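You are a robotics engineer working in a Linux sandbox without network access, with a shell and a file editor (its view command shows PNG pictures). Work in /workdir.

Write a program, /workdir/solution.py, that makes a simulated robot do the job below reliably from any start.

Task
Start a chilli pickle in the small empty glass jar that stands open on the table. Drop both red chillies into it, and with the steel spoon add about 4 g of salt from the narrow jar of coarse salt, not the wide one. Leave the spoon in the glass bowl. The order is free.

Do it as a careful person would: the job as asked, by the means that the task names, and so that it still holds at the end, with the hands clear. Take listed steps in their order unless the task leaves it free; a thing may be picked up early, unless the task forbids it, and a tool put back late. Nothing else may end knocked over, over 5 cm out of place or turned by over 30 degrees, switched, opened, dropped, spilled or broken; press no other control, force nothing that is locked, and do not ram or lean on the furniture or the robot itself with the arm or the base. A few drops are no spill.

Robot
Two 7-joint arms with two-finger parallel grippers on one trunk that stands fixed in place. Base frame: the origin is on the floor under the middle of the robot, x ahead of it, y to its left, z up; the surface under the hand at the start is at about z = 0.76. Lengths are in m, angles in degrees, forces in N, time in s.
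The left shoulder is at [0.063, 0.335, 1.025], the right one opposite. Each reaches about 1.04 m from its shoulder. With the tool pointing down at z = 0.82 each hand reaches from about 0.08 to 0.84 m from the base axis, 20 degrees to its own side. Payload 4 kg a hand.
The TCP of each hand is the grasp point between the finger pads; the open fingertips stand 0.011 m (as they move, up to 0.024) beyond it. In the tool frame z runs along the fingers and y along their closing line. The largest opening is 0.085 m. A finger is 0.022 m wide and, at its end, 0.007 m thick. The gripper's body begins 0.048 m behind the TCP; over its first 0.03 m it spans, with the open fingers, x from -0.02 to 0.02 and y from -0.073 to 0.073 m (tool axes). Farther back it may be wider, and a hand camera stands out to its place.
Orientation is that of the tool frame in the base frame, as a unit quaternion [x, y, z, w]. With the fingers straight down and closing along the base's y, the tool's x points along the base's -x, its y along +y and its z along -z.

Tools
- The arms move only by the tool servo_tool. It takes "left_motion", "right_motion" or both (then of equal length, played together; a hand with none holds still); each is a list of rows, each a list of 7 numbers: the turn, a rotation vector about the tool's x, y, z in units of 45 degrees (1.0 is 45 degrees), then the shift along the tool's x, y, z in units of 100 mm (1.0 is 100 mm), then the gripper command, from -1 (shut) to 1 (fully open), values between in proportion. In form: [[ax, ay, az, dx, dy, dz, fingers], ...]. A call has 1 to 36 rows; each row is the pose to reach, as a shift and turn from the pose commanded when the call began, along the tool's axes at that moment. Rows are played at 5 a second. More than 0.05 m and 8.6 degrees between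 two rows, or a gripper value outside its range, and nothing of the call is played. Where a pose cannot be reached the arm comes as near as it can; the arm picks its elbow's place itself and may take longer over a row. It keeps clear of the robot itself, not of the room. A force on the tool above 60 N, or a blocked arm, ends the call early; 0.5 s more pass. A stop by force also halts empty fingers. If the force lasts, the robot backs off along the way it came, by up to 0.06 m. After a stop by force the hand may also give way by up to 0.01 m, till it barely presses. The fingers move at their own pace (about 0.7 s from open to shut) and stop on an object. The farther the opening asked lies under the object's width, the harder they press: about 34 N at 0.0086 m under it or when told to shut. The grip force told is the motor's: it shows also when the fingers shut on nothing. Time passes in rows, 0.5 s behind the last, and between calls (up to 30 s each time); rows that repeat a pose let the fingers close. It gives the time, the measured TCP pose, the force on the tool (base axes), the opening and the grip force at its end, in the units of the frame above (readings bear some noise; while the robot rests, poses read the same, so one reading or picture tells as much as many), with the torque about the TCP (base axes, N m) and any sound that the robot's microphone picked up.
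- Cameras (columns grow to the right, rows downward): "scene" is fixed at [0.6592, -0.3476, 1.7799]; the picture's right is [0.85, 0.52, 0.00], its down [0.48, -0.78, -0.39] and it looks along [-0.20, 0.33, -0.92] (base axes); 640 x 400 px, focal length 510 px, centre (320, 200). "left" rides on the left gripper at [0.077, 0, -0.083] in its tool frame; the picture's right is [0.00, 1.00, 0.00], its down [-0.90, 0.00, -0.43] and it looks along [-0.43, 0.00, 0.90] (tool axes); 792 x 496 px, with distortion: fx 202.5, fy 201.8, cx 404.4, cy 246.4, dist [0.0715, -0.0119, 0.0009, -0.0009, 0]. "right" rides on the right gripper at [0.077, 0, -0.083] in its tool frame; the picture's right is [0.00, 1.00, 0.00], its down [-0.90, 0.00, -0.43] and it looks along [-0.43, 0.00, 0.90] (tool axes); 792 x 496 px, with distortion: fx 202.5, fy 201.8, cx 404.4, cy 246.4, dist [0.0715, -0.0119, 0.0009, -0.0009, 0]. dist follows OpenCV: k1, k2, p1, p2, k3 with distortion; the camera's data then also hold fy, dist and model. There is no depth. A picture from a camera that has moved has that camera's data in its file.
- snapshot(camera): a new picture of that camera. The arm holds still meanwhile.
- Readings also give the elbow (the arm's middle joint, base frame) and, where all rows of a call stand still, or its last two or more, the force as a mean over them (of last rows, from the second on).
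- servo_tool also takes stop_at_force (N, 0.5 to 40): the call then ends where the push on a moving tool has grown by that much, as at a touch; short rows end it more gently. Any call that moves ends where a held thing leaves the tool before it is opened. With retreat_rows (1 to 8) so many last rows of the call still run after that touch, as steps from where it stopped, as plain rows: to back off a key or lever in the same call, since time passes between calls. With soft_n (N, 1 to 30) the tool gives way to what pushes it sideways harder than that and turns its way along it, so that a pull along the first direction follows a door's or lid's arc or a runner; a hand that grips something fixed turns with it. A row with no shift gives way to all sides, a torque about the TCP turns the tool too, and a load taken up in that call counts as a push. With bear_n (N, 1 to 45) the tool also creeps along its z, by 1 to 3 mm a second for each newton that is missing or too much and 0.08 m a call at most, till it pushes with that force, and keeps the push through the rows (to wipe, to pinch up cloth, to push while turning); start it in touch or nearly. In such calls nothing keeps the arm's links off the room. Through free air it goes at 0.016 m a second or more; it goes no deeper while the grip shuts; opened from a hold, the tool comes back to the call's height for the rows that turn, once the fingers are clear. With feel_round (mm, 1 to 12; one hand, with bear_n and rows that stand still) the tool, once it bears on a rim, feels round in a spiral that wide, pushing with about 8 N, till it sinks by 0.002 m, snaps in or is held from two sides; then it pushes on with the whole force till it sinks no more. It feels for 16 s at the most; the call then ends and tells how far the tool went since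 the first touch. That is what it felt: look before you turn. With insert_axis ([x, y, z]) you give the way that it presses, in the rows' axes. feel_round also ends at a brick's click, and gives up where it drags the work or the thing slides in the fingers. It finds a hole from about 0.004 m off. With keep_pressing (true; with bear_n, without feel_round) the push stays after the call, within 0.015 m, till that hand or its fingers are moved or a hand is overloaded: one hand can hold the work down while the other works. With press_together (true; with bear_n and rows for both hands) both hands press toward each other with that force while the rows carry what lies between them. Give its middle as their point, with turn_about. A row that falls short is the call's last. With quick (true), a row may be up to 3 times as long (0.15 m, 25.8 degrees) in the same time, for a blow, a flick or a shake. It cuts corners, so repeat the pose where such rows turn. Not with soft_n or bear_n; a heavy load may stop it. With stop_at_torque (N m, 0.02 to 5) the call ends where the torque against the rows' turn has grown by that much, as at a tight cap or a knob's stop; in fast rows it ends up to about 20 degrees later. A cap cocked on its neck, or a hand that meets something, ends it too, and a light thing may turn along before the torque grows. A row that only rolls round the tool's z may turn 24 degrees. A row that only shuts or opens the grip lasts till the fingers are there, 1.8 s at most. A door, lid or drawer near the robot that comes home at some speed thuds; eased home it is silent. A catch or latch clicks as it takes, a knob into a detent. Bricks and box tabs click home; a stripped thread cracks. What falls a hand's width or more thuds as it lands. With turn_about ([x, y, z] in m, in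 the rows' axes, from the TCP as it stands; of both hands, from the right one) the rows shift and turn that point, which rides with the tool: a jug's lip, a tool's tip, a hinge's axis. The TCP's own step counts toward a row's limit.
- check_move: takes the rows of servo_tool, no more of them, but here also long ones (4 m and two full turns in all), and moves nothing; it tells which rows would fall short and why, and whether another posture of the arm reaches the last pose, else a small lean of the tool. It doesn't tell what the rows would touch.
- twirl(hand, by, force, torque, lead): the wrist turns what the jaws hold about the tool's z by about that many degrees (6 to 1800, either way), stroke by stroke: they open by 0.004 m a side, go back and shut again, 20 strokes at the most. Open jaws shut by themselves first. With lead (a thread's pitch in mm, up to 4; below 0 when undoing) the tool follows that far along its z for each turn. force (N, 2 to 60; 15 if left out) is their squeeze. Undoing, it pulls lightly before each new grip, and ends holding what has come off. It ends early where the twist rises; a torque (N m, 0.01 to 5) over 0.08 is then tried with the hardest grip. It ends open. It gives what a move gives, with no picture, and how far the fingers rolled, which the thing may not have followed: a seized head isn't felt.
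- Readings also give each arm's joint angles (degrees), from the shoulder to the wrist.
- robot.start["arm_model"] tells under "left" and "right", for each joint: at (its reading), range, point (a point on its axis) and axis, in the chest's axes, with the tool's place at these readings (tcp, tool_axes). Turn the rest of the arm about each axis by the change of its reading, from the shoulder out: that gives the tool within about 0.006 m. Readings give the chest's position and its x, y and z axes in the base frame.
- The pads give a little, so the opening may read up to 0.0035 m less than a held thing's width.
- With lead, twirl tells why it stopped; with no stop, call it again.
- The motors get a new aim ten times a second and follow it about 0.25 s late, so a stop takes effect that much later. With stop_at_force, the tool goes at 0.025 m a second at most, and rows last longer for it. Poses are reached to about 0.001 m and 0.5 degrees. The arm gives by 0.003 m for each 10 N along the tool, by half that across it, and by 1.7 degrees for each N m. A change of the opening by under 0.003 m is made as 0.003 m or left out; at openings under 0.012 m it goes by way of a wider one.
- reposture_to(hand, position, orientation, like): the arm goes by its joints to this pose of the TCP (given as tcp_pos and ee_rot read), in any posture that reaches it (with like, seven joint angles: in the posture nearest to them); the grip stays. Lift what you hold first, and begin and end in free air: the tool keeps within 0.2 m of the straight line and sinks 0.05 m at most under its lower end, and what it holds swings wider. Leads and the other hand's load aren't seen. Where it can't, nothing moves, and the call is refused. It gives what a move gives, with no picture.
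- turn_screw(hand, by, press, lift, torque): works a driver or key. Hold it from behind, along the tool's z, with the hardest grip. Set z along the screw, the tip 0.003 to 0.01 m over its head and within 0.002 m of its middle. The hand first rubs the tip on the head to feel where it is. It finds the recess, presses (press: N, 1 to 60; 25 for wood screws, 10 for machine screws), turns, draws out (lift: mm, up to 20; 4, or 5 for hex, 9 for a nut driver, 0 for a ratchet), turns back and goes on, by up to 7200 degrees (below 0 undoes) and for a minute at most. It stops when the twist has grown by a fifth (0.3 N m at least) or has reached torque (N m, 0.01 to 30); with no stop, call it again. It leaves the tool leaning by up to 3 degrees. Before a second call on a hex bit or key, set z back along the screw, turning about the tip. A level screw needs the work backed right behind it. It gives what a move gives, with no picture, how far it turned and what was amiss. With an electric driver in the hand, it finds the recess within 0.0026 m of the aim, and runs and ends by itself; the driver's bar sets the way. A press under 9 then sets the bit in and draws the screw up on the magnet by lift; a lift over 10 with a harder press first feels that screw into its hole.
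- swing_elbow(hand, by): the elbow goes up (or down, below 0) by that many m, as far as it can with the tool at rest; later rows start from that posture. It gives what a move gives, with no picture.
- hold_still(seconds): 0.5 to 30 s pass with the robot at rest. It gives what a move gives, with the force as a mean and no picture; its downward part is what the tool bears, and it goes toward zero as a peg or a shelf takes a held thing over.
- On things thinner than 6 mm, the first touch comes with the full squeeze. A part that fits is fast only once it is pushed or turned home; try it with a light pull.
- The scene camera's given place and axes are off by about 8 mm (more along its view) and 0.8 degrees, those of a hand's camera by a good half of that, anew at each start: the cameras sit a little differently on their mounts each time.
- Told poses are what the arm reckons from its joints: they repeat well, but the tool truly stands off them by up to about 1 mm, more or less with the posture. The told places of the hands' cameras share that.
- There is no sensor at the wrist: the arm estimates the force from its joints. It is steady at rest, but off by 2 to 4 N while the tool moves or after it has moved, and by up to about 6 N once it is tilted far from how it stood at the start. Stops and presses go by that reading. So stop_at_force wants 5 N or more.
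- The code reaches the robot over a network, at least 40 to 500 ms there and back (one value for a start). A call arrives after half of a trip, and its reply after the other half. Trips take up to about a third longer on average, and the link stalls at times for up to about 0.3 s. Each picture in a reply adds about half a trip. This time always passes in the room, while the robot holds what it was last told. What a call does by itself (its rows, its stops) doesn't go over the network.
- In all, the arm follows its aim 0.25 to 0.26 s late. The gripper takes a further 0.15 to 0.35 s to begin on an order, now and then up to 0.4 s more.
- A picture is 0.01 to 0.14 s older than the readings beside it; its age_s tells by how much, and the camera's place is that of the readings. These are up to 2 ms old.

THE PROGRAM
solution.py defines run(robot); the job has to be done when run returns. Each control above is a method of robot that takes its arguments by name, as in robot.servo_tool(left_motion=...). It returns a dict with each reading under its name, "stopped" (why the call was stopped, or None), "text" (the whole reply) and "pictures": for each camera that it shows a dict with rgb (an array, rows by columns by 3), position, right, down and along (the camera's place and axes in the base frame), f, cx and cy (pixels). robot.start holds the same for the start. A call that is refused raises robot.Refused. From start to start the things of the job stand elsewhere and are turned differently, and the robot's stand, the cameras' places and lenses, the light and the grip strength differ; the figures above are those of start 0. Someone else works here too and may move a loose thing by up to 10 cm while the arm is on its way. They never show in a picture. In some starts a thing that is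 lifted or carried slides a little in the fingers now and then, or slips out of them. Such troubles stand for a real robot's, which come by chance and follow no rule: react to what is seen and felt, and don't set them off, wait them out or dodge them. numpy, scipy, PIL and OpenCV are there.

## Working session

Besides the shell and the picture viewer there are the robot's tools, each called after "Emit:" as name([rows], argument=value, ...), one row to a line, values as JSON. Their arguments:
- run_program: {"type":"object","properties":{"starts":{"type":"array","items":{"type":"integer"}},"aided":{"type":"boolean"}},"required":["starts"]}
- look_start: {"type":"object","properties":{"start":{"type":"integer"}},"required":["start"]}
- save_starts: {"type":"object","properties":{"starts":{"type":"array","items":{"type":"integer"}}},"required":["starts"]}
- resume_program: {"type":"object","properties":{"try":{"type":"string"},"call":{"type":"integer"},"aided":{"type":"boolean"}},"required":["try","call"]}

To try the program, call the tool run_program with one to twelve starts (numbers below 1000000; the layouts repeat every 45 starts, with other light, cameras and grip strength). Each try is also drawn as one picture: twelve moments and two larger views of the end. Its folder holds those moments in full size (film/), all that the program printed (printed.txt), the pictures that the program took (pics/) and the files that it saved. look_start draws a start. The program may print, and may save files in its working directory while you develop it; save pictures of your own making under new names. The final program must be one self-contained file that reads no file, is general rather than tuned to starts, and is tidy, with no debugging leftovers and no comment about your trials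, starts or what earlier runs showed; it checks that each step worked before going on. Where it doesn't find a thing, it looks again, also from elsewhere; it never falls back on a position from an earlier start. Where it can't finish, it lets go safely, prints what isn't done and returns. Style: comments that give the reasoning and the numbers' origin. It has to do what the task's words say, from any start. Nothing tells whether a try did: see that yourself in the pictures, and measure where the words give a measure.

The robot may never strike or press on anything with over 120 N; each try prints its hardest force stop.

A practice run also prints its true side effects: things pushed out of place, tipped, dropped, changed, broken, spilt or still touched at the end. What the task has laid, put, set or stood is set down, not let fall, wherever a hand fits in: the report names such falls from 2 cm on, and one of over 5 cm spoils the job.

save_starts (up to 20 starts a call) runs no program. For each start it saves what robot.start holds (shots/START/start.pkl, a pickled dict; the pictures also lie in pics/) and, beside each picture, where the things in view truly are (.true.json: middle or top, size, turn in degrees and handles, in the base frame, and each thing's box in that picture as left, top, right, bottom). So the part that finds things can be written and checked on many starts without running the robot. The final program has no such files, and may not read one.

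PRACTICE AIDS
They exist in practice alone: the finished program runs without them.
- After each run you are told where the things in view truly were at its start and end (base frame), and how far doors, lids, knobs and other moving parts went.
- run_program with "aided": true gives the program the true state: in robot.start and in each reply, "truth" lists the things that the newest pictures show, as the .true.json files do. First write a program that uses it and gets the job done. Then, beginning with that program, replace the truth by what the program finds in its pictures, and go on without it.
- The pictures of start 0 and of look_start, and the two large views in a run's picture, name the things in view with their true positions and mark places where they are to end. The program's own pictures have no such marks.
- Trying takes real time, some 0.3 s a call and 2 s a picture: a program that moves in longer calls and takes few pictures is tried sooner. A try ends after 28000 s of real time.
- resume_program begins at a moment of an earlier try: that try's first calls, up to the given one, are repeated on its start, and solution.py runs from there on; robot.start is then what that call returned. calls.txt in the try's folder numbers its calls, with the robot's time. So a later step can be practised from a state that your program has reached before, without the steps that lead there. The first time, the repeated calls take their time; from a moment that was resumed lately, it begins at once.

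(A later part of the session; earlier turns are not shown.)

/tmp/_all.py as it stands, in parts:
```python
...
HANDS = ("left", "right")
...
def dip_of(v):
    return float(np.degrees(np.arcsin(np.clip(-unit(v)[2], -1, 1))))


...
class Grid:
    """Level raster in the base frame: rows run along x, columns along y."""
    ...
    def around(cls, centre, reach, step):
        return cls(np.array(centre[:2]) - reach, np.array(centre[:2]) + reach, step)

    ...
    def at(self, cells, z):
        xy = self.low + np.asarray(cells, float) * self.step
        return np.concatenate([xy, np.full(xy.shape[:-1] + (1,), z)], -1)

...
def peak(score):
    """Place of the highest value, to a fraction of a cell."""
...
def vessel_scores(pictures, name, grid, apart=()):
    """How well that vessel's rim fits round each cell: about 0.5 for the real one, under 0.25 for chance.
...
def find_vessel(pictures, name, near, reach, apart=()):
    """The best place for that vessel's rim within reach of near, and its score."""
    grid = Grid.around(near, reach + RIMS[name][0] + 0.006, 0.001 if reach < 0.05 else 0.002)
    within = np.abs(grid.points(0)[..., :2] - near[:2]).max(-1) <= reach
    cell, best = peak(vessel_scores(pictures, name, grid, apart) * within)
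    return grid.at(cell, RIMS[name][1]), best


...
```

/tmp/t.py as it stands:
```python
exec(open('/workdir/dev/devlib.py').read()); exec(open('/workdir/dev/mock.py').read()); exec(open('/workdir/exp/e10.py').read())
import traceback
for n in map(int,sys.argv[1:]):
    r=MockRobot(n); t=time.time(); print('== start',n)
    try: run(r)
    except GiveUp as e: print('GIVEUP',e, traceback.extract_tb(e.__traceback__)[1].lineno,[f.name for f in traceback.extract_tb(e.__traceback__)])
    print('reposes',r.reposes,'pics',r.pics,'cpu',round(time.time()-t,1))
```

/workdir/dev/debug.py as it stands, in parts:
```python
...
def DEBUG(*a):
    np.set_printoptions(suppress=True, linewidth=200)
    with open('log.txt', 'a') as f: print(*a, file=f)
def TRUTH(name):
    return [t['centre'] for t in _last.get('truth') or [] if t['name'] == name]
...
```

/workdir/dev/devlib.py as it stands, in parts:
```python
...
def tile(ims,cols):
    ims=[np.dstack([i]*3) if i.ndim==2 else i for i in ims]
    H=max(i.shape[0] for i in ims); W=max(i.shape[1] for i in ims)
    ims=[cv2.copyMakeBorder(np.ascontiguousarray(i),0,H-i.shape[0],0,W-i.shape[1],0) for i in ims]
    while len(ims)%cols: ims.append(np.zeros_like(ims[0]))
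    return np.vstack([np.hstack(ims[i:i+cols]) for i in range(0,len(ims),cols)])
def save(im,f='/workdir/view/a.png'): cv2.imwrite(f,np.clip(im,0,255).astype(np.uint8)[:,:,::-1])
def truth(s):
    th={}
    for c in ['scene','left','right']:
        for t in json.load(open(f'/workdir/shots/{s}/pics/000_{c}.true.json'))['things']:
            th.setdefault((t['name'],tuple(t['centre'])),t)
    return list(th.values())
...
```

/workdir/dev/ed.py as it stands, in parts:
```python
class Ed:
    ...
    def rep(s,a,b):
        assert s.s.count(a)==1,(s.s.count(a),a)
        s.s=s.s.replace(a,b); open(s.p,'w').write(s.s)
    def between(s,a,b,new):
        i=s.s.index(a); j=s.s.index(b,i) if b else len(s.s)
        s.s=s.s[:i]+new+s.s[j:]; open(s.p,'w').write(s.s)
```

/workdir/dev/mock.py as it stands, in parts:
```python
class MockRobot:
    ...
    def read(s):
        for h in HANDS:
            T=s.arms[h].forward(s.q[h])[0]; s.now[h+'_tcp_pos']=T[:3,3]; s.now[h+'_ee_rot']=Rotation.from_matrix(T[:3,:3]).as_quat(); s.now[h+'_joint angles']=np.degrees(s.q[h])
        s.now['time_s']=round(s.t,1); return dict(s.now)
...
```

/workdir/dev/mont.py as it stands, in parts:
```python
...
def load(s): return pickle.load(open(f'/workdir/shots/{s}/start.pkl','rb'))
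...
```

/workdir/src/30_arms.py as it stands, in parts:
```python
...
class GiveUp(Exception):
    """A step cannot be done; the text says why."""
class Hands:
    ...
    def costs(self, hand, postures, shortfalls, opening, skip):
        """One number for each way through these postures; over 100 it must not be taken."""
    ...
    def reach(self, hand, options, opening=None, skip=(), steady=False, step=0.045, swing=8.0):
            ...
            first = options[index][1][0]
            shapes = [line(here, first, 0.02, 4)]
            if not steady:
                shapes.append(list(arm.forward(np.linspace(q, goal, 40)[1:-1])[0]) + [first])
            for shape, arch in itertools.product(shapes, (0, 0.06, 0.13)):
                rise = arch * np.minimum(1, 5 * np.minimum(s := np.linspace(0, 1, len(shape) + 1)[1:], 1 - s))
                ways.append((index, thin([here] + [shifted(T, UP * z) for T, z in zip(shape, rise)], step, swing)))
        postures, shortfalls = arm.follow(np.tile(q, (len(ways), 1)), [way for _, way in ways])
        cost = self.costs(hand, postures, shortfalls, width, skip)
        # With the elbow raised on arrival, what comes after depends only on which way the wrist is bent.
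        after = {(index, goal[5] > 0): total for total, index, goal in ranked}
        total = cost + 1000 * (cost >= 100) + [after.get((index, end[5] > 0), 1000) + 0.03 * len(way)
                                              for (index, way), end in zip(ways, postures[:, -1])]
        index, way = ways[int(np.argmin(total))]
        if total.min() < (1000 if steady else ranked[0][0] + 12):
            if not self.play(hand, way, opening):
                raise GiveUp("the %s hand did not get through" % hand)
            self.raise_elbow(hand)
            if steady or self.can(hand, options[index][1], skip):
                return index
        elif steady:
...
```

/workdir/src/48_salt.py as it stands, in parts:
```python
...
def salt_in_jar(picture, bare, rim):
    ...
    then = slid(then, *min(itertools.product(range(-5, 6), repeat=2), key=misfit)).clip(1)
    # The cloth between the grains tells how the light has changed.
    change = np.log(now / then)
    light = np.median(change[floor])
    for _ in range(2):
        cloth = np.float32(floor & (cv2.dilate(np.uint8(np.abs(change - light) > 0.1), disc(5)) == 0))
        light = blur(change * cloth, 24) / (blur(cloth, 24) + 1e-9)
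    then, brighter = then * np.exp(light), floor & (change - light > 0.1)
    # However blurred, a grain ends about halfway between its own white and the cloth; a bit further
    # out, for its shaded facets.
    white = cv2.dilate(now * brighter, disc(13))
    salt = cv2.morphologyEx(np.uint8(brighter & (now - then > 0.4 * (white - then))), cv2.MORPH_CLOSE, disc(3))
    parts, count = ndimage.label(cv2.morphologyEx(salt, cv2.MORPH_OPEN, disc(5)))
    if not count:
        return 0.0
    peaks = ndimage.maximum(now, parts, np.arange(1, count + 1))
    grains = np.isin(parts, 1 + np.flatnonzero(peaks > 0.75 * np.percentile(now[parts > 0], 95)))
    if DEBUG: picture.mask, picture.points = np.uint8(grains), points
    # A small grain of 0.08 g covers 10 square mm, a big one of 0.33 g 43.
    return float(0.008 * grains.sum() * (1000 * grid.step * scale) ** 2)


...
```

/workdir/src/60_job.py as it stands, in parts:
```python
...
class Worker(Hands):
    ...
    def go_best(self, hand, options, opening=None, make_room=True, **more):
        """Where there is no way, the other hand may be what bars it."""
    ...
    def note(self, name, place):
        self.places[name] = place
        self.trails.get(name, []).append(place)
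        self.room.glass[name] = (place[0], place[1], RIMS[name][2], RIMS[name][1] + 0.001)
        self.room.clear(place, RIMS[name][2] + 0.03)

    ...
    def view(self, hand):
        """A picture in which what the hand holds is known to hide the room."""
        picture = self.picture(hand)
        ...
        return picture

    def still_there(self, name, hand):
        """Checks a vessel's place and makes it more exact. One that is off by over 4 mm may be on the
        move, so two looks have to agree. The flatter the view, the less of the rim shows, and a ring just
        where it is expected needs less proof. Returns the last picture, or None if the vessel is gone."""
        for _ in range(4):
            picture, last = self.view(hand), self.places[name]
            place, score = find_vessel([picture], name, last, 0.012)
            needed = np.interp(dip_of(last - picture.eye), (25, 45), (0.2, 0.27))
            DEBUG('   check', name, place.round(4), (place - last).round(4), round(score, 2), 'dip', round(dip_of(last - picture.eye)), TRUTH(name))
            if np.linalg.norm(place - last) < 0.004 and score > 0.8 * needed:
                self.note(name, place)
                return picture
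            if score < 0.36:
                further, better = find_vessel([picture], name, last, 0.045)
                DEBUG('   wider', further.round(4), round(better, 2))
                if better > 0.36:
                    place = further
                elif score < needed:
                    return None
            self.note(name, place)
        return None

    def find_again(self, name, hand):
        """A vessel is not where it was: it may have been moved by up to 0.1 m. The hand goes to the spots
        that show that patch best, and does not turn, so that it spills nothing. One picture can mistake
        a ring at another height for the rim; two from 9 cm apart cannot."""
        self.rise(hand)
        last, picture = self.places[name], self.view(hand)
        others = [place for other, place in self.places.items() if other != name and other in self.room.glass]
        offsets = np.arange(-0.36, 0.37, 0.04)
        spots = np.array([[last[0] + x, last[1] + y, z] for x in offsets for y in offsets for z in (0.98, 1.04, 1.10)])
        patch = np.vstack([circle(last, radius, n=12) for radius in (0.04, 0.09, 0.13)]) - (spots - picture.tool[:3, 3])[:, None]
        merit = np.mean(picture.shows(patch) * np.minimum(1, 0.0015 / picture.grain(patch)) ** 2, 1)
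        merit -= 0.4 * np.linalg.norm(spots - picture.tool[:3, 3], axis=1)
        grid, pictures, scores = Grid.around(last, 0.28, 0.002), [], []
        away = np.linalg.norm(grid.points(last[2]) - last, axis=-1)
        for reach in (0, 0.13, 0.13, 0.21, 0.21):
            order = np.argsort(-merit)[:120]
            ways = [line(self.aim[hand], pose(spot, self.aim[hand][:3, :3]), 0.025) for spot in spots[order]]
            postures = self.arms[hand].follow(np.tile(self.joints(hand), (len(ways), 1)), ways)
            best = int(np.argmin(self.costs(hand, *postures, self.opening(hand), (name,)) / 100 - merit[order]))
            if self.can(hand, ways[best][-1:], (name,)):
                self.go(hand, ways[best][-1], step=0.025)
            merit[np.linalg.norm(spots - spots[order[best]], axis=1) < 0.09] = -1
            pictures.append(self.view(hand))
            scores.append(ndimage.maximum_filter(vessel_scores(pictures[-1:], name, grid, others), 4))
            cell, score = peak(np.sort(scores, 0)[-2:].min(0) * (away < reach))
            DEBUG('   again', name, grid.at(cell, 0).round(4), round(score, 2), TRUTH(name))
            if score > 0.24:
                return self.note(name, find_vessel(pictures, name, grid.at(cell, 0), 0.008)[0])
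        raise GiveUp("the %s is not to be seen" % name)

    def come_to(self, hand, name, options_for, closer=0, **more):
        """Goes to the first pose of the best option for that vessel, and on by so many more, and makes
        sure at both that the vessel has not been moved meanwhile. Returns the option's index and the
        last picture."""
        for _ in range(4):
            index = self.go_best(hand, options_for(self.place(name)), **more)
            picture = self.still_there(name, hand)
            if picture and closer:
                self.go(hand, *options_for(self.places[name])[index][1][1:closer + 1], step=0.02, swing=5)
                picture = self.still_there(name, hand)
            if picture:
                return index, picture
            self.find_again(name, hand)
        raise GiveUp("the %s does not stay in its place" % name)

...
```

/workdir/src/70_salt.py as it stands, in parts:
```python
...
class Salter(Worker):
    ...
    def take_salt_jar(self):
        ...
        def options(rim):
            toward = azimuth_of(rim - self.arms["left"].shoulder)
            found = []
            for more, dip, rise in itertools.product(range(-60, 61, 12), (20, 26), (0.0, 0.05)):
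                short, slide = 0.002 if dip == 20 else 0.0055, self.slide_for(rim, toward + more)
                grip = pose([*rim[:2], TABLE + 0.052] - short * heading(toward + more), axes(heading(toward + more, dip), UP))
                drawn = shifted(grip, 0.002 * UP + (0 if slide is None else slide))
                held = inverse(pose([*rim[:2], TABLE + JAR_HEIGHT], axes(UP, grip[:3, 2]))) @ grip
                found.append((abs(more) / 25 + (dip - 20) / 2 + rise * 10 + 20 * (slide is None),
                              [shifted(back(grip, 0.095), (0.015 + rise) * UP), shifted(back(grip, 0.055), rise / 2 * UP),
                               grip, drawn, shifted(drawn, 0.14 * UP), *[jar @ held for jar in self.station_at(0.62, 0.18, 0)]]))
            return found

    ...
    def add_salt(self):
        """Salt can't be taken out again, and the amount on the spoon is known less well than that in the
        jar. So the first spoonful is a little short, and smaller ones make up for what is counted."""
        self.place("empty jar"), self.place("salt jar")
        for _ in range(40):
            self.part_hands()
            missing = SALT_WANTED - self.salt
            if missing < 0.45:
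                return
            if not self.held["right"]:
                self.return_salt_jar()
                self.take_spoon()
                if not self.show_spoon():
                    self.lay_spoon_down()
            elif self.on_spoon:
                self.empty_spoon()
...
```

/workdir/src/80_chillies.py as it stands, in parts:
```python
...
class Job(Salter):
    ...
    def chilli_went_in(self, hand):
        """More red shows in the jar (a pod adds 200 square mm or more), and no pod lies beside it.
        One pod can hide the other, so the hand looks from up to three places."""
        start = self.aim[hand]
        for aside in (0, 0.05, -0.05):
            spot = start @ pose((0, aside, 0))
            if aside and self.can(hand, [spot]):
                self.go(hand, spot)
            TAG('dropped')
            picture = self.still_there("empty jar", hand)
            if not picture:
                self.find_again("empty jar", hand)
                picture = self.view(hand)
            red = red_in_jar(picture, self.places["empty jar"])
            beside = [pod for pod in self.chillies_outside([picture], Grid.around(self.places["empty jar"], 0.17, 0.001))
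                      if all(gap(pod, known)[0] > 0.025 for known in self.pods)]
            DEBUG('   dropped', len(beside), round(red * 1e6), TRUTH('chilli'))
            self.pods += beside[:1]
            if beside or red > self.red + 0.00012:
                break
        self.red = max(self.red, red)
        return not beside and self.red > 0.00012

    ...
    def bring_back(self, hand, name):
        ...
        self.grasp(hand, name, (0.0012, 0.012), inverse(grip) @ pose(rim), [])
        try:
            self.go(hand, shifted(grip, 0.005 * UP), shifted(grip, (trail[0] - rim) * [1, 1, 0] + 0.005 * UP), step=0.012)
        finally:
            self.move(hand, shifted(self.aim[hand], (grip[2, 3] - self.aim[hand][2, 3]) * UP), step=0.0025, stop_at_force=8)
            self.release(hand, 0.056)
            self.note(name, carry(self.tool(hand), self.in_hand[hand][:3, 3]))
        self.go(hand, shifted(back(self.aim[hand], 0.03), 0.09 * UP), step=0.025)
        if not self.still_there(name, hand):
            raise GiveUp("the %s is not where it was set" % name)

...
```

```bash
cd /workdir && rm -rf src_020 && cp -r src src_020 && cat > /tmp/e.py <<'E'
exec(open('/workdir/dev/ed.py').read())
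e=Ed('src/48_salt.py')
e.rep("now - then > 0.4 * (white - then)","now - then > 0.3 * (white - then)")
e.rep("""    # However blurred, a grain ends about halfway between its own white and the cloth; a bit further
    # out, for its shaded facets.""","""    # However blurred, a grain ends halfway between its own white and the cloth; its shaded facets
    # lie further out, at 0.3 of the way.""")
e.rep("""    # A small grain of 0.08 g covers 10 square mm, a big one of 0.33 g 43.
    return float(0.008 *""","""    # A small grain of 0.08 g covers 10.5 square mm, a big one of 0.33 g 43.
    return float(0.0076 *""")
e=Ed('src/70_salt.py')
e.rep("if missing < 0.45:","if missing < 0.4:")
e.rep("(dip - 20) / 2 + rise * 10 +","(dip - 20) / 2 - rise * 40 +")
e.rep("""turn it between the pads. The palm stays just clear of the glass.\"\"\"""","""turn it between the pads. The palm stays just clear of the glass. Where it can, the hand comes
        from a little higher, where its camera sees the rim against the salt.\"\"\"""")
e=Ed('src/30_arms.py')
e.rep("""        cost = self.costs(hand, postures, shortfalls, width, skip)
        # With the elbow""","""        # What the hand is bound for (skip) is kept clear of on the way, unless the hand starts from it.
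        cost, careful = (self.costs(hand, postures, shortfalls, width, s) for s in (skip, set(skip) & set(HANDS)))
        # With the elbow""")
e.rep("""        total = cost + 1000 * (cost >= 100) + [after.get((index, end[5] > 0), 1000) + 0.03 * len(way)
                                              for (index, way), end in zip(ways, postures[:, -1])]""",
"""        total = np.minimum(careful, 500) + 1000 * (cost >= 100) + [
            after.get((index, end[5] > 0), 1000) + 0.03 * len(way) for (index, way), end in zip(ways, postures[:, -1])]""")
e=Ed('src/60_job.py')
e.between("    def still_there(self, name, hand):","    def find_again(",'''    def still_there(self, name, hand, blind=False):
        """Checks a vessel's place and makes it more exact. One that is off may be on the move, so two
        looks have to agree, less closely if it keeps moving. A faint rim only counts where it is
        expected, and the flatter the view, the fainter it may be; blind says that this view is known
        to show none. Returns the last picture, or None if the vessel is gone."""
        for tolerance in (0.004, 0.006, 0.01, 0.015):
            picture, last = self.view(hand), self.places[name]
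            place, score = find_vessel([picture], name, last, 0.012)
            DEBUG('   check', name, place.round(4), (place - last).round(4), round(score, 2), 'dip', round(dip_of(last - picture.eye)), TRUTH(name))
            if score < 0.45:        # the foot of a jar's neck, 15 mm from its rim, scores up to that much
                further, better = find_vessel([picture], name, last, 0.045)
                DEBUG('   wider', further.round(4), round(better, 2))
                if better > max(0.36, score + 0.1):
                    place, score = further, better
            if score < 0.3:
                needed = np.interp(dip_of(last - picture.eye), (25, 45), (0.16, 0.22))
                return picture if blind or find_vessel([picture], name, last, 0.003)[1] > needed else None
            self.note(name, place)
            if np.linalg.norm(place - last) < tolerance:
                return picture
        return None

''')
e.rep("""        a ring at another height for the rim; two from 9 cm apart cannot.\"\"\"""","""        a ring at another height for the rim; two from 9 cm apart cannot. They must agree to 4 mm, or to
        24 mm where both show the rim plainly, for a jar that is still moving.\"\"\"""")
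e.between("        grid, pictures, scores = Grid.around(last, 0.28, 0.002), [], []","        away = ","""        grid = Grid.around(last, 0.28, 0.002)
        before = np.zeros(grid.shape)
""")
e.between("            pictures.append(self.view(hand))\n            scores.append","        raise GiveUp(\"the %s is not to be seen\"","""            picture = self.view(hand)
            scores = vessel_scores([picture], name, grid, others)
            close, loose = (np.minimum(scores, ndimage.maximum_filter(before, cells)) for cells in (5, 25))
            cell, score = peak(np.maximum(close, loose - 0.2) * (away < reach))
            DEBUG('   again', name, grid.at(cell, 0).round(4), round(score, 2), TRUTH(name))
            if score > 0.24:
                return self.note(name, find_vessel([picture], name, grid.at(cell, 0), 0.008)[0])
            before = np.maximum(before, scores)
""")
e.rep("""        for _ in range(4):
            index = self.go_best(hand, options_for(self.place(name)), **more)
            picture = self.still_there(name, hand)
""","""        blind = False
        for _ in range(4):
            index = self.go_best(hand, options_for(self.place(name)), **more)
            picture = self.still_there(name, hand, blind)
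""")
e.rep("""                picture = self.still_there(name, hand)
            if picture:
                return index, picture
            self.find_again(name, hand)
""","""                picture = self.still_there(name, hand, blind)
            if picture:
                return index, picture
            missed = self.places[name]
            self.find_again(name, hand)
            blind = np.linalg.norm(self.places[name] - missed) < 0.005
""")
e=Ed('src/80_chillies.py')
e.rep("""        if not self.still_there(name, hand):
            raise GiveUp("the %s is not where it was set" % name)""","""        if not self.still_there(name, hand) or np.linalg.norm(self.places[name] - trail[0]) > 0.03:
            raise GiveUp("the %s does not stay where it is set" % name)""")
E
python3 /tmp/e.py && cat dev/t.py | head -40; cat dev/mt.sh; ls dev
```

```text
import sys
exec(open('/workdir/dev/devlib.py').read()); exec(open('/workdir/dev/mock.py').read()); exec(open(sys.argv[1]).read())
import traceback
if os.environ.get('Q'): DEBUG=lambda *a:print(*a) if a[0]=='STEP' and os.environ['Q']=='2' else None
if os.environ.get('V'):
    _p=Hands.play
    def _play(self,hand,path,*a,**k):
        r=_p(self,hand,path,*a,**k); T=self.tool(hand)
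        print('     play',hand,len(path),T[:3,3].round(2),round(azimuth_of(T[:3,2])),round(dip_of(T[:3,2])),np.degrees(self.joints(hand)).round().astype(int).tolist(),[f.name for f in traceback.extract_stack()][2:5]); return r
    Hands.play=_play
for n in map(int,sys.argv[2:]):
    r=ROBOT=MockRobot(n); t=time.time(); print('== start',n)
    try: run(r)
    except GiveUp as e: print('GIVEUP',e, traceback.extract_tb(e.__traceback__)[1].lineno,[f.name for f in traceback.extract_tb(e.__traceback__)])
    print('t',r.t.__round__(),'reposes',r.reposes,'pics',r.pics,'cpu',round(time.time()-t,1))
#!/bin/bash
# trouble mock over all standard layouts
cd /workdir
(T=$1 Q=1 python3 dev/t.py exp/none.py 0 2 3 5 7 8 9 10 11 12 13 14 15 > /tmp/m1.txt 2>&1 & T=$2 Q=1 python3 dev/t.py exp/none.py 1 4 6 17 19 20 21 22 23 24 26 27 28 29 > /tmp/m2.txt 2>&1; wait); cat /tmp/m1.txt /tmp/m2.txt | grep -v "^In the jar: about 4.0 g of salt and 2" | grep -v -E "Trying again.*slipped|SLIPS" | cut -c1-200
base.py
build.sh
cache_009_1.pkl
cache_009_18.pkl
cache_009_3.pkl
cache_009_4.pkl
cache_009_5.pkl
cache_009_6.pkl
cache_010_1.pkl
cache_010_4.pkl
cache_010_6.pkl
cache_010_9.pkl
cache_011_1.pkl
cache_011_4.pkl
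cache_011_6.pkl
cache_011_9.pkl
cache_012_3.pkl
cache_012_5.pkl
cache_012_7.pkl
cache_012_8.pkl
cache_counts.py
cache_loads.py
cam.py
cl.py
cnt.py
counts.pkl
counts.py
crop.py
debug.py
devlib.py
ed.py
exp1.py
kin.py
lib0.py
loads.pkl
loads.py
mock.py
mont.py
mount2.pkl
mt.sh
pairs.pkl
sl.py
spoons.pkl
sub.py
t.py
truth.py
```

```bash
cd /workdir && cat dev/devlib.py | head -70; cat dev/mock.py | head -120
```

```text
import glob,json,os,sys,time,pickle
def loadsrc(upto='99'):
    src=''.join(open(f).read() for f in sorted(glob.glob('/workdir/src/*.py')) if os.path.basename(f)[:2]<=upto)
    open('/tmp/_all.py','w').write(src)
    return compile(src,'/tmp/_all.py','exec')
exec(loadsrc()); np.set_printoptions(suppress=True,linewidth=200); DEBUG=print
def new_mounts(): return {n:np.zeros(6) for n in('left','right','scene')}
def loadpic(f,mounts,opening=0.085):
    d=json.load(open(f[:-4]+'.json')); d['rgb']=cv2.imread(f)[:,:,::-1].copy(); n=f[:-4].split('_')[-1]
    p=Picture(d,mounts[n],n,None,opening); p.tool=p.told@inverse(CAM); p.file=f; return p
def draw(im,p,pts,col=(0,255,0),sc=1,off=(0,0)):
    for u,v in (p.project(pts)-off+0.5)*sc-0.5:
        if abs(u)<1e4 and abs(v)<1e4: cv2.circle(im,(int(round(u)),int(round(v))),1,col,-1)
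def zoom(p,box,sc): 
    x0,y0,x1,y1=box; return cv2.resize(p.rgb[y0:y1,x0:x1],None,fx=sc,fy=sc,interpolation=cv2.INTER_CUBIC)
def tile(ims,cols):
    ims=[np.dstack([i]*3) if i.ndim==2 else i for i in ims]
    H=max(i.shape[0] for i in ims); W=max(i.shape[1] for i in ims)
    ims=[cv2.copyMakeBorder(np.ascontiguousarray(i),0,H-i.shape[0],0,W-i.shape[1],0) for i in ims]
    while len(ims)%cols: ims.append(np.zeros_like(ims[0]))
    return np.vstack([np.hstack(ims[i:i+cols]) for i in range(0,len(ims),cols)])
def save(im,f='/workdir/view/a.png'): cv2.imwrite(f,np.clip(im,0,255).astype(np.uint8)[:,:,::-1])
def truth(s):
    th={}
    for c in ['scene','left','right']:
        for t in json.load(open(f'/workdir/shots/{s}/pics/000_{c}.true.json'))['things']:
            th.setdefault((t['name'],tuple(t['centre'])),t)
    return list(th.values())
def tfind(s,name): return [t for t in truth(s) if t['name']==name]
def survey(s,run='009'):
    f=f'/workdir/dev/cache_{run}_{s}.pkl'; m=new_mounts()
    pics=[loadpic(x,m) for x in sorted(glob.glob(f'/workdir/runs/{run}_start{s}/pics/*.png')) if 'scene' not in x][:6]
    if os.path.exists(f):
        for k,v in pickle.load(open(f,'rb')).items(): m[k][:]=v
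    else:
        t=time.time(); n=calibrate(pics,m); print('cal',s,n,round(time.time()-t,1)); pickle.dump(m,open(f,'wb'))
    return pics
CAM=pose((0.077,0,-0.083),Rotation.from_matrix(np.column_stack([[0,1,0],[-.9026,0,-.4305],[-.4305,0,.9026]])).as_matrix())
def runpics(s,run):
    P=survey(s,run); m={p.name:p.mount for p in P}; out={}
    for f in sorted(glob.glob(f'/workdir/runs/{run}_start{s}/pics/*.png')):
        if 'scene' in f: continue
        p=loadpic(f,m); p.tool=p.told@inverse(CAM); out[os.path.basename(f)[:3] if '000' not in os.path.basename(f) else p.name]=p
    return out
def metapics(s,run):
    """pictures of a run that saved metas.pkl, in the order taken"""
    d=f'/workdir/runs/{run}_start{s}'; M=pickle.load(open(d+'/metas.pkl','rb'))
    files=[f for f in sorted(glob.glob(d+'/pics/*.png')) if 'scene' not in f]; out=[]
    for k,m in enumerate(M):
        cand=[f for f in files if f.endswith(m['name']+'.png')]
        f=min(cand,key=lambda f:np.linalg.norm(np.array(json.load(open(f[:-4]+'.json'))['position'])-m['told'][:3,3])>1e-6); files.remove(f)
        p=loadpic(f,{m['name']:(m['mount'] if k>5 else [x for x in M if x['name']==m['name']][-1]['mount']).copy()},m['opening']); p.tool=m['tools'][m['name']]; p.m=m; p.tag=m['tag']; p.k=k; p.s=s; out.append(p)
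    return out
class MockRobot:
    """kinematics only; pictures come from a survey run, perception is patched by mockjob()"""
    class Refused(Exception): pass
    def __init__(s,n):
        s.start=pickle.load(open(f'/workdir/shots/{n}/start.pkl','rb')); s.now=dict(s.start); s.t=0; s.n=n
        s.arms={h:Arm(s.start,h) for h in HANDS}; s.q={h:np.radians(s.start[h+'_joint angles']) for h in HANDS}
        s.cmd={h:s.arms[h].forward(s.q[h])[0] for h in HANDS}; s.log=[]; s.block={h:0 for h in HANDS}; s.reposes=0; s.pics=0; s.now['stopped']=None
    def read(s):
        for h in HANDS:
            T=s.arms[h].forward(s.q[h])[0]; s.now[h+'_tcp_pos']=T[:3,3]; s.now[h+'_ee_rot']=Rotation.from_matrix(T[:3,:3]).as_quat(); s.now[h+'_joint angles']=np.degrees(s.q[h])
        s.now['time_s']=round(s.t,1); return dict(s.now)
    def snapshot(s,camera):
        s.t+=.4; s.pics+=1; d=dict(s.start['pictures'][camera]); C=s.arms[camera].forward(s.q[camera])[0]@CAM
        d.update(position=C[:3,3],right=C[:3,0],down=C[:3,1],along=C[:3,2]); return dict(pictures={camera:d},text='')
    def hold_still(s,seconds): s.t+=seconds; return s.read()
    def servo_tool(s,**k):
        for h in HANDS:
            if h+'_motion' in k:
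                rows=k[h+'_motion']; assert 1<=len(rows)<=36
                P=[s.cmd[h]@pose(np.array(r[3:6])*.1,Rotation.from_rotvec(np.array(r[:3])*np.pi/4).as_matrix()) for r in rows]
                for A,B in zip([s.cmd[h]]+P,P):
                    d,a=gap(A,B); assert d<=0.05 and a<=8.6,(d,a)
                qs,e=s.arms[h].follow(s.q[h][None],[route([s.cmd[h]]+P,0.02,4)]); s.q[h]=qs[0,-1]; s.cmd[h]=P[-1]
                if e.max()>0.003: print('   MOCK short',h,e.max(),np.degrees(s.q[h]).round()); s.cmd[h]=s.arms[h].forward(s.q[h])[0]
                s.now[h+'_gripper_width']=max(s.block[h],(rows[-1][6]+1)*0.0425); s.t+=len(rows)*.2+.9
        return s.read()
    def reposture_to(s,hand,position,orientation,like):
        T=pose(position,Rotation.from_quat(orientation).as_matrix()); q=s.arms[hand].approach(np.radians(like)[None],T[None],10)[0][0]
        s.t+=1+np.degrees(abs(q-s.q[hand]).max())/20; s.q[hand]=q; s.cmd[hand]=T; s.reposes+=1; return s.read()
def _swing(s,hand,by):
    u=s.arms[hand].upright([s.cmd[hand]]); s.q[hand]=u[0 if s.q[hand][5]>0 else 1]; s.t+=3; return s.read()
MockRobot.swing_elbow=_swing
def _survey(self):
    n=self.robot.n
    self.look_from(VIEWS)
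    real=glob.glob(f'/workdir/dev/cache_*_{n}.pkl')
    self.room.heights[:]=TABLE; P=self.room.grid.points(0)[...,:2]; T=truth(n)
    for t in T:
        if t['name'] not in RIMS and t['name'] not in('spoon','chilli') and t['foot_top_z'][1]>0.775 and max(t['size'][:2])<0.3:
            m=np.linalg.norm(P-t['centre'][:2],axis=-1)<min(t['size'][:2])/2+0.01; self.room.heights[m]=np.maximum(self.room.heights[m],min(0.885,t['foot_top_z'][1]+0.015))
    b=tfind(n,'glass bowl')[0]; R=turn(UP,b['yaw']+90); bc=np.array(b['centre'])
    for off,r,top in(((.192,.287),.068,.885),((-.148,.007),.045,.82),((-.098,.247),.08,.80),((.07,.27),.04,.83)):
        self.room.heights[np.linalg.norm(P-(bc+R@[*off,0])[:2],axis=-1)<r]=top
    if real: self.room.survey(survey(n,sorted(real)[-1].split('_')[-2]))
    for name in RIMS: self.note(name,np.array([*tfind(n,name)[0]['centre'][:2],RIMS[name][1]]))
    self.robot.spoon=leaning(self.places['glass bowl'],np.array([[b['yaw']+90+6.7,6.5,.0585,0]]))[0]
    self.room.cloth=self.room.heights==TABLE
    self.robot.pods=[pose([*t['centre'][:2],TABLE+POD_RADIUS],axes(UP,heading(t['yaw']+90))) for t in tfind(n,'chilli')[:2]]
    self.robot.salt=0
def _grasp(self,hand,name,widths,in_hand,balls):
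    self.robot.block[hand]=sum(widths)/2; _g(self,hand,name,widths,in_hand,balls)
    if name=='chilli':
        P=self.robot.pods; P.pop(int(np.argmin([gap(p,self.tool(hand))[0] for p in P])))
def _release(self,hand,opening):
    T=self.tool(hand)@self.in_hand[hand]
    if self.held[hand]=='spoon': self.robot.spoon=T
    if self.held[hand]=='chilli' and T[2,3]<0.8: self.robot.pods.append(T)
    self.robot.block[hand]=0; _r(self,hand,opening)
_g,_r=Job.grasp,Job.release
Job.survey=_survey; Job.grasp=_grasp; Job.release=_release
Job.still_there=lambda s,n,h:s.view(h)
TAG=lambda t:None; TRUTH=lambda n:[]
fit_held_spoon=lambda *a,**k:(None,0)
find_leaning_spoon=lambda p,b:(ROBOT.spoon,1)
find_chillies=lambda p,g:[x.copy() for x in ROBOT.pods if np.all((g.cell(x[:3,3])>0)&(g.cell(x[:3,3])<g.shape))]
find_vessel=lambda p,n,near,*a:(np.array([*near[:2],RIMS[n][1]]),1)
fit_held_jar=lambda p,g:(g,1)
def salt_on_spoon(p,s,heaped): return (3.3 if ROBOT.salt==0 else 0.7) if heaped else 0
def salt_in_jar(p,b,r): ROBOT.salt+=3.3 if ROBOT.salt==0 else 0.7; return ROBOT.salt
def red_in_jar(p,r): ROBOT.red=getattr(ROBOT,'red',0)+0.0003; return ROBOT.red
if os.environ.get('T'):
    RNG=np.random.default_rng(int(os.environ['T']))
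    def _there(s,name,hand):
        R=s.robot; R.true=getattr(R,'true',None) or dict(s.places); p=s.view(hand)
        if name in s.room.glass and RNG.random()<0.08:
            for _ in range(30):
                new=R.true[name]+RNG.uniform(0.03,0.1)*heading(RNG.uniform(0,360)); r=RIMS[name][2]+0.012
                if s.room.height(circle(new,r,n=16)).max()<=TABLE and all(np.linalg.norm((new-o)[:2])>r+RIMS[k][2] for k,o in R.true.items() if k!=name and k in s.room.glass):
                    print('  MOVED',name,(new-R.true[name]).round(3),[f.name for f in traceback.extract_stack()][-5:-1])
                    if name=='glass bowl' and s.held['right']!='spoon': R.spoon=shifted(R.spoon,new-R.true[name])
                    R.true[name]=new; return None
        return p if np.linalg.norm((s.places[name]-R.true[name])[:2])<0.012 else None
    Job.still_there=_there
    vessel_scores=lambda p,n,g,*a:np.exp(-np.sum((g.points(0)-ROBOT.true[n])[...,:2]**2,-1)/0.003**2)
    _servo=MockRobot.servo_tool
    def _slip(s,**k):
        r=_servo(s,**k)
        for h in HANDS:
            if h+'_motion' in k and s.block[h] and len(k[h+'_motion'])>2 and s.cmd[h][2,3]<0.96 and getattr(s,'fresh',0)>0:
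                s.fresh-=1
                if RNG.random()<0.25:
                    print('  SLIPS',h,JOB.held[h]); s.block[h]=0; r[h+'_gripper_width']=s.now[h+'_gripper_width']=0.0
                    if JOB.held[h]=='chilli': s.pods.append(s.lastpod)
        return r
    MockRobot.servo_tool=_slip
    def _grasp2(self,hand,name,widths,in_hand,balls):
        global JOB; JOB=self; _grasp(self,hand,name,widths,in_hand,balls); self.robot.fresh=1; self.robot.lastpod=self.tool(hand)@in_hand
    Job.grasp=_grasp2
    def _release2(self,hand,opening):
        if self.robot.block[hand]==0: _r(self,hand,opening)
        else:
            if self.held[hand]=='salt jar' and hasattr(self.robot,'true'): self.robot.true['salt jar']=(self.tool(hand)@self.in_hand[hand])[:3,3]
            _release(self,hand,opening)
    Job.release=_release2
    def fit_held_spoon(p,t,g):
        if RNG.random()<0.2: g=swung(shifted(g,[0,0,0.006]),np.array([0,0,.01]),[0,1,0],RNG.normal()*5)
        return g,1
    fit_held_jar=lambda p,g:(g,1 if RNG.random()>0.1 else 0.1)
```

```bash
cd /workdir && (Q=1 python3 dev/t.py exp/none.py 0 2 3 5 7 8 9 10 11 12 13 14 15 > /tmp/m1.txt 2>&1 & Q=1 python3 dev/t.py exp/none.py 1 4 6 17 19 20 21 22 23 24 26 27 28 29 > /tmp/m2.txt 2>&1; wait); cat /tmp/m1.txt /tmp/m2.txt | cut -c1-200 | paste - - - 
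```

```text
== start 0	Traceback (most recent call last):	  File "/workdir/dev/t.py", line 13, in <module>
    try: run(r)	         ~~~^^^	  File "/tmp/_all.py", line 1986, in run
    job.insist(step)	    ~~~~~~~~~~^^^^^^	  File "/tmp/_all.py", line 1086, in insist
    return step()	  File "/tmp/_all.py", line 1690, in add_salt	    self.take_salt_jar()
    ~~~~~~~~~~~~~~~~~~^^	  File "/tmp/_all.py", line 1434, in take_salt_jar	    index, _ = self.come_to("left", "salt jar", options, closer=1, opening=0.085, skip=("salt jar",))
               ~~~~~~~~~~~~^^^^^^^^^^^^^^^^^^^^^^^^^^^^^^^^^^^^^^^^^^^^^^^^^^^^^^^^^^^^^^^^^^^^^^^^^^	  File "/tmp/_all.py", line 1199, in come_to	    picture = self.still_there(name, hand, blind)
TypeError: <lambda>() takes 3 positional arguments but 4 were given	== start 1	Traceback (most recent call last):
  File "/workdir/dev/t.py", line 13, in <module>	    try: run(r)	         ~~~^^^
  File "/tmp/_all.py", line 1986, in run	    job.insist(step)	    ~~~~~~~~~~^^^^^^
  File "/tmp/_all.py", line 1086, in insist	    return step()	  File "/tmp/_all.py", line 1690, in add_salt
    self.take_salt_jar()	    ~~~~~~~~~~~~~~~~~~^^	  File "/tmp/_all.py", line 1434, in take_salt_jar
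    index, _ = self.come_to("left", "salt jar", options, closer=1, opening=0.085, skip=("salt jar",))	               ~~~~~~~~~~~~^^^^^^^^^^^^^^^^^^^^^^^^^^^^^^^^^^^^^^^^^^^^^^^^^^^^^^^^^^^^^^^^^^^^^^^^^^	  File "/tmp/_all.py", line 1199, in come_to
    picture = self.still_there(name, hand, blind)	TypeError: <lambda>() takes 3 positional arguments but 4 were given	
```

```bash
cd /workdir && sed -i 's/Job.still_there=lambda s,n,h:s.view(h)/Job.still_there=lambda s,n,h,b=0:s.view(h)/; s/def _there(s,name,hand):/def _there(s,name,hand,b=0):/' dev/mock.py && (Q=1 python3 dev/t.py exp/none.py 0 2 3 5 7 8 9 10 11 12 13 14 15 > /tmp/m1.txt 2>&1 & Q=1 python3 dev/t.py exp/none.py 1 4 6 17 19 20 21 22 23 24 26 27 28 29 > /tmp/m2.txt 2>&1; wait); cat /tmp/m1.txt /tmp/m2.txt | cut -c1-200 | paste - - - 
```

```text
== start 0	In the jar: about 4.0 g of salt and 2 red chillies.	t 251 reposes 0 pics 42 cpu 8.1
== start 2	In the jar: about 4.0 g of salt and 2 red chillies.	t 255 reposes 0 pics 42 cpu 9.5
== start 3	In the jar: about 4.0 g of salt and 2 red chillies.	t 253 reposes 0 pics 42 cpu 9.7
== start 5	In the jar: about 4.0 g of salt and 2 red chillies.	t 254 reposes 0 pics 42 cpu 9.7
== start 7	In the jar: about 4.0 g of salt and 2 red chillies.	t 261 reposes 0 pics 42 cpu 10.1
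== start 8	In the jar: about 4.0 g of salt and 2 red chillies.	t 269 reposes 1 pics 42 cpu 9.8
== start 9	In the jar: about 4.0 g of salt and 2 red chillies.	t 252 reposes 0 pics 42 cpu 10.1
== start 10	In the jar: about 4.0 g of salt and 2 red chillies.	t 260 reposes 1 pics 42 cpu 8.5
== start 11	In the jar: about 4.0 g of salt and 2 red chillies.	t 252 reposes 0 pics 42 cpu 9.3
== start 12	In the jar: about 4.0 g of salt and 2 red chillies.	t 258 reposes 0 pics 42 cpu 8.9
== start 13	In the jar: about 4.0 g of salt and 2 red chillies.	t 262 reposes 0 pics 42 cpu 8.9
== start 14	In the jar: about 4.0 g of salt and 2 red chillies.	t 257 reposes 0 pics 42 cpu 8.6
== start 15	In the jar: about 4.0 g of salt and 2 red chillies.	t 257 reposes 0 pics 42 cpu 8.6
== start 1	In the jar: about 4.0 g of salt and 2 red chillies.	t 259 reposes 1 pics 42 cpu 9.2
== start 4	In the jar: about 4.0 g of salt and 2 red chillies.	t 267 reposes 1 pics 42 cpu 9.2
== start 6	In the jar: about 4.0 g of salt and 2 red chillies.	t 255 reposes 0 pics 42 cpu 9.3
== start 17	In the jar: about 4.0 g of salt and 2 red chillies.	t 262 reposes 1 pics 42 cpu 8.3
== start 19	In the jar: about 4.0 g of salt and 2 red chillies.	t 248 reposes 0 pics 42 cpu 8.0
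== start 20	In the jar: about 4.0 g of salt and 2 red chillies.	t 258 reposes 0 pics 42 cpu 9.0
== start 21	In the jar: about 4.0 g of salt and 2 red chillies.	t 251 reposes 0 pics 42 cpu 8.0
== start 22	In the jar: about 4.0 g of salt and 2 red chillies.	t 255 reposes 0 pics 42 cpu 8.9
== start 23	In the jar: about 4.0 g of salt and 2 red chillies.	t 259 reposes 0 pics 42 cpu 9.1
== start 24	In the jar: about 4.0 g of salt and 2 red chillies.	t 248 reposes 0 pics 42 cpu 9.0
== start 26	In the jar: about 4.0 g of salt and 2 red chillies.	t 271 reposes 2 pics 42 cpu 8.8
== start 27	In the jar: about 4.0 g of salt and 2 red chillies.	t 256 reposes 1 pics 42 cpu 8.6
== start 28	In the jar: about 4.0 g of salt and 2 red chillies.	t 255 reposes 0 pics 42 cpu 8.9
== start 29	In the jar: about 4.0 g of salt and 2 red chillies.	t 256 reposes 0 pics 42 cpu 7.9
```

```bash
cd /workdir && python3 - <<'E'
exec(open('dev/devlib.py').read())
ims=[]
for s in (16,18,25,2):
    im=cv2.imread(f'shots/{s}/pics/000_scene.png')[:,:,::-1]; ims.append(im)
    print('==',s)
    for t in truth(s): print('  ',t['name'],t['centre'],t.get('yaw'),t['size'])
    st=pickle.load(open(f'shots/{s}/start.pkl','rb')); print(st['chest position'],st['chest axes'],st['left_tcp_pos'],st['right_tcp_pos'])
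save(tile(ims,2))
E
```

```text
== 16
   chilli [0.981, -0.609, 0.763] 102.0 [0.02, 0.094, 0.01]
   empty jar [0.999, -0.22, 0.819] 1.0 [0.08, 0.08, 0.118]
   chilli [1.193, -0.643, 0.764] 99.0 [0.02, 0.094, 0.01]
   spoon [0.84, -0.217, 0.8] 103.0 [0.168, 0.037, 0.014]
   salt jar [0.982, 0.174, 0.821] 164.0 [0.076, 0.076, 0.123]
   glass bowl [0.842, -0.262, 0.787] 0.0 [0.129, 0.127, 0.053]
   steel bowl [0.555, -0.07, 0.815] 0.0 [0.116, 0.113, 0.11]
   clay cup [0.545, -0.175, 0.78] 0.0 [0.076, 0.074, 0.041]
[-0.0, 0.0002, 1.0248] [[1.0, 0.0, 0.0], [0.0, 1.0, 0.0], [0.0, 0.0, 1.0]] [0.4546, 0.0685, 1.0691] [0.273, -0.6073, 1.1958]
== 18
   chilli [0.618, -0.205, 0.763] -62.0 [0.02, 0.094, 0.01]
   empty jar [0.996, 0.13, 0.819] -10.0 [0.08, 0.08, 0.118]
   chilli [0.835, -0.459, 0.764] 97.0 [0.02, 0.094, 0.01]
   spoon [0.794, 0.172, 0.8] 58.0 [0.168, 0.037, 0.014]
   salt jar [1.008, 0.481, 0.821] 98.0 [0.076, 0.076, 0.123]
   glass bowl [0.764, 0.139, 0.787] -45.0 [0.129, 0.127, 0.053]
   lemon wedge [0.491, 0.247, 0.77] -53.0 [0.042, 0.024, 0.024]
   lemon wedge [0.523, 0.214, 0.77] -40.0 [0.042, 0.024, 0.024]
   lemon wedge [0.511, 0.271, 0.771] -46.0 [0.042, 0.024, 0.024]
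   lemon wedge [0.545, 0.236, 0.771] -43.0 [0.042, 0.024, 0.024]
   steel plate [0.52, 0.244, 0.77] -45.0 [0.16, 0.156, 0.02]
   lemon wedge [0.531, 0.291, 0.77] -38.0 [0.042, 0.024, 0.024]
   lemon wedge [0.566, 0.257, 0.77] -55.0 [0.042, 0.024, 0.024]
[-0.0, 0.0001, 1.0247] [[1.0, 0.0004, 0.0], [-0.0004, 1.0, 0.0], [0.0, 0.0, 1.0]] [0.4182, 0.1919, 1.137] [0.3549, -0.1236, 1.1922]
== 25
   chilli [1.16, -0.54, 0.763] 140.0 [0.02, 0.094, 0.01]
   empty jar [0.992, -0.015, 0.819] -85.0 [0.08, 0.08, 0.118]
   chilli [1.377, -0.496, 0.764] -66.0 [0.02, 0.094, 0.01]
   spoon [0.84, -0.117, 0.8] 103.0 [0.168, 0.037, 0.014]
   salt jar [0.87, 0.256, 0.821] 0.0 [0.076, 0.076, 0.123]
   glass bowl [0.842, -0.162, 0.787] 0.0 [0.129, 0.127, 0.053]
[0.0001, -0.0002, 1.0249] [[1.0, 0.0, 0.0], [0.0, 1.0, 0.0], [0.0, 0.0, 1.0]] [0.3419, 0.1574, 1.1899] [0.3072, -0.5742, 1.1188]
== 2
   chilli [0.373, -0.046, 0.763] -18.0 [0.02, 0.094, 0.01]
   empty jar [0.686, -0.063, 0.819] 106.0 [0.08, 0.08, 0.118]
   chilli [0.266, -0.33, 0.764] -121.0 [0.02, 0.094, 0.01]
   spoon [0.683, 0.11, 0.8] 13.0 [0.168, 0.037, 0.014]
   salt jar [0.926, 0.122, 0.821] 40.0 [0.076, 0.076, 0.123]
   glass bowl [0.638, 0.108, 0.787] -90.0 [0.129, 0.127, 0.053]
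   candle [0.49, 0.115, 0.782] -90.0 [0.068, 0.066, 0.044]
   turmeric slice [0.519, -0.147, 0.773] -170.0 [0.017, 0.014, 0.006]
   turmeric slice [0.497, -0.164, 0.767] 50.0 [0.017, 0.019, 0.007]
   turmeric slice [0.502, -0.13, 0.768] 120.0 [0.013, 0.017, 0.008]
   turmeric slice [0.517, -0.15, 0.768] -90.0 [0.024, 0.018, 0.008]
   ginger slice [0.504, -0.002, 0.773] -170.0 [0.019, 0.019, 0.006]
   blue saucer [0.515, -0.155, 0.769] -90.0 [0.112, 0.109, 0.018]
   turmeric slice [0.526, -0.172, 0.769] -20.0 [0.017, 0.016, 0.01]
   ginger slice [0.502, -0.002, 0.768] -90.0 [0.029, 0.023, 0.007]
   chilli [0.509, -0.253, 0.764] -90.0 [0.016, 0.094, 0.01]
[0.0001, 0.0002, 1.0247] [[1.0, 0.0, 0.0], [0.0, 1.0, 0.0], [0.0, 0.0, 1.0]] [0.4431, 0.124, 1.0941] [0.429, -0.1661, 1.1068]
```

View /workdir/view/a.png

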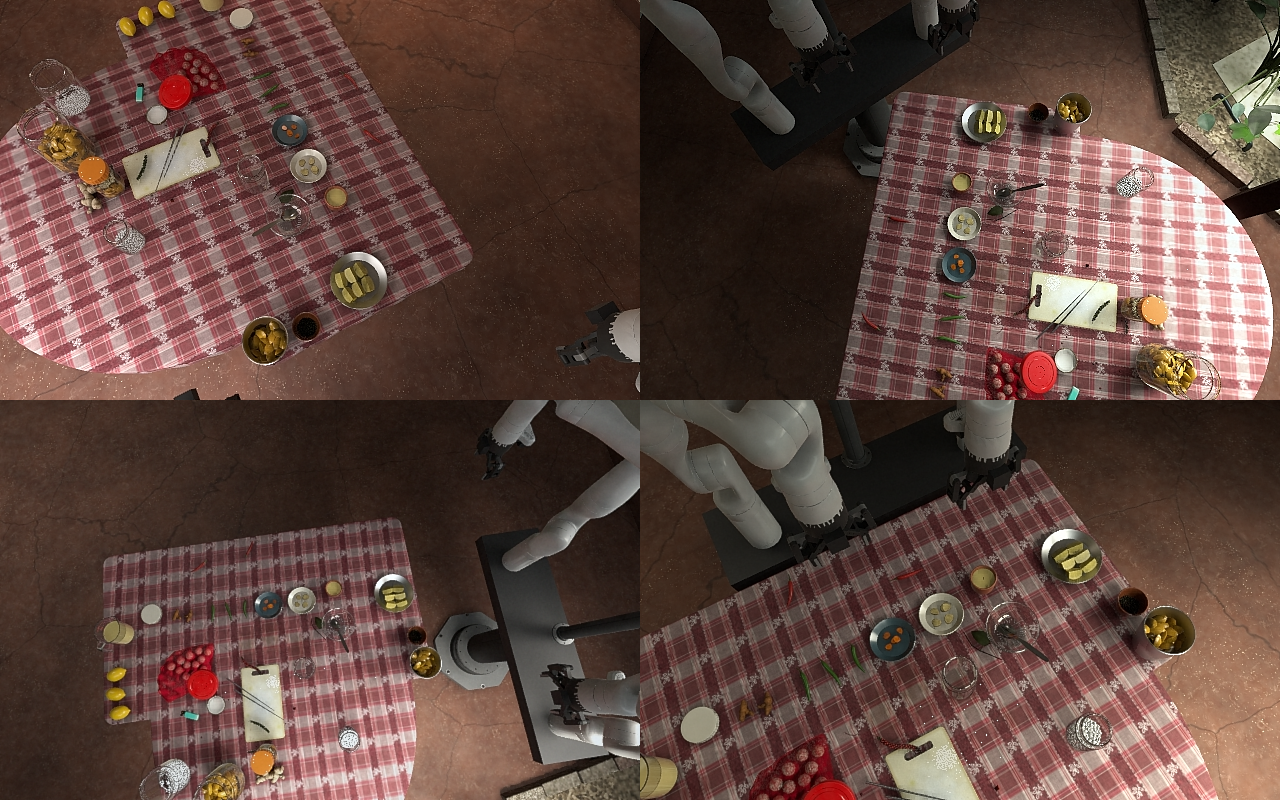

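```bash
cd /workdir && Q=2 python3 dev/t.py exp/none.py 18 16 25 2>&1 | cut -c1-220
```

```text
== start 18
STEP look over the table 16.6
Trying again: the spoon could not be taken.
Trying again: only about 3.3 g are in the jar.
Not done: add the salt (only about 3.3 g are in the jar).
STEP add the salt 4270.2
STEP put the salt jar back 4296.6
STEP leave the spoon in the glass bowl 4319.0
STEP drop both red chillies in 4378.7
Trying again: the right hand has no clear way to the place.
Trying again: the right hand has no clear way to the place.
Not done: leave the jars where they stood (the right hand has no clear way to the place).
STEP leave the jars where they stood 4397.7
STEP clear the hands 4397.7
In the jar: about 3.3 g of salt and 2 red chillies.
t 4398 reposes 0 pics 855 cpu 25.0
== start 16
STEP look over the table 18.0
Trying again: the left hand has no clear way to the place.
Trying again: the left hand has no clear way to the place.
Not done: add the salt (the left hand has no clear way to the place).
STEP add the salt 21.7
STEP put the salt jar back 21.7
STEP leave the spoon in the glass bowl 21.7
Trying again: no further red chilli is to be seen.
Trying again: no further red chilli is to be seen.
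Not done: drop both red chillies in (no further red chilli is to be seen).
STEP drop both red chillies in 102.5
STEP leave the jars where they stood 102.5
STEP clear the hands 102.5
In the jar: about 0.0 g of salt and 0 red chillies.
t 103 reposes 0 pics 34 cpu 4.7
== start 25
STEP look over the table 18.4
Trying again: the left hand has no clear way to the place.
Trying again: the left hand has no clear way to the place.
Not done: add the salt (the left hand has no clear way to the place).
STEP add the salt 22.1
STEP put the salt jar back 22.1
STEP leave the spoon in the glass bowl 22.1
Trying again: 1 out of reach.
Trying again: 1 out of reach.
Not done: drop both red chillies in (1 out of reach).
STEP drop both red chillies in 22.1
STEP leave the jars where they stood 22.1
STEP clear the hands 22.1
In the jar: about 0.0 g of salt and 0 red chillies.
t 22 reposes 0 pics 4 cpu 2.1
```

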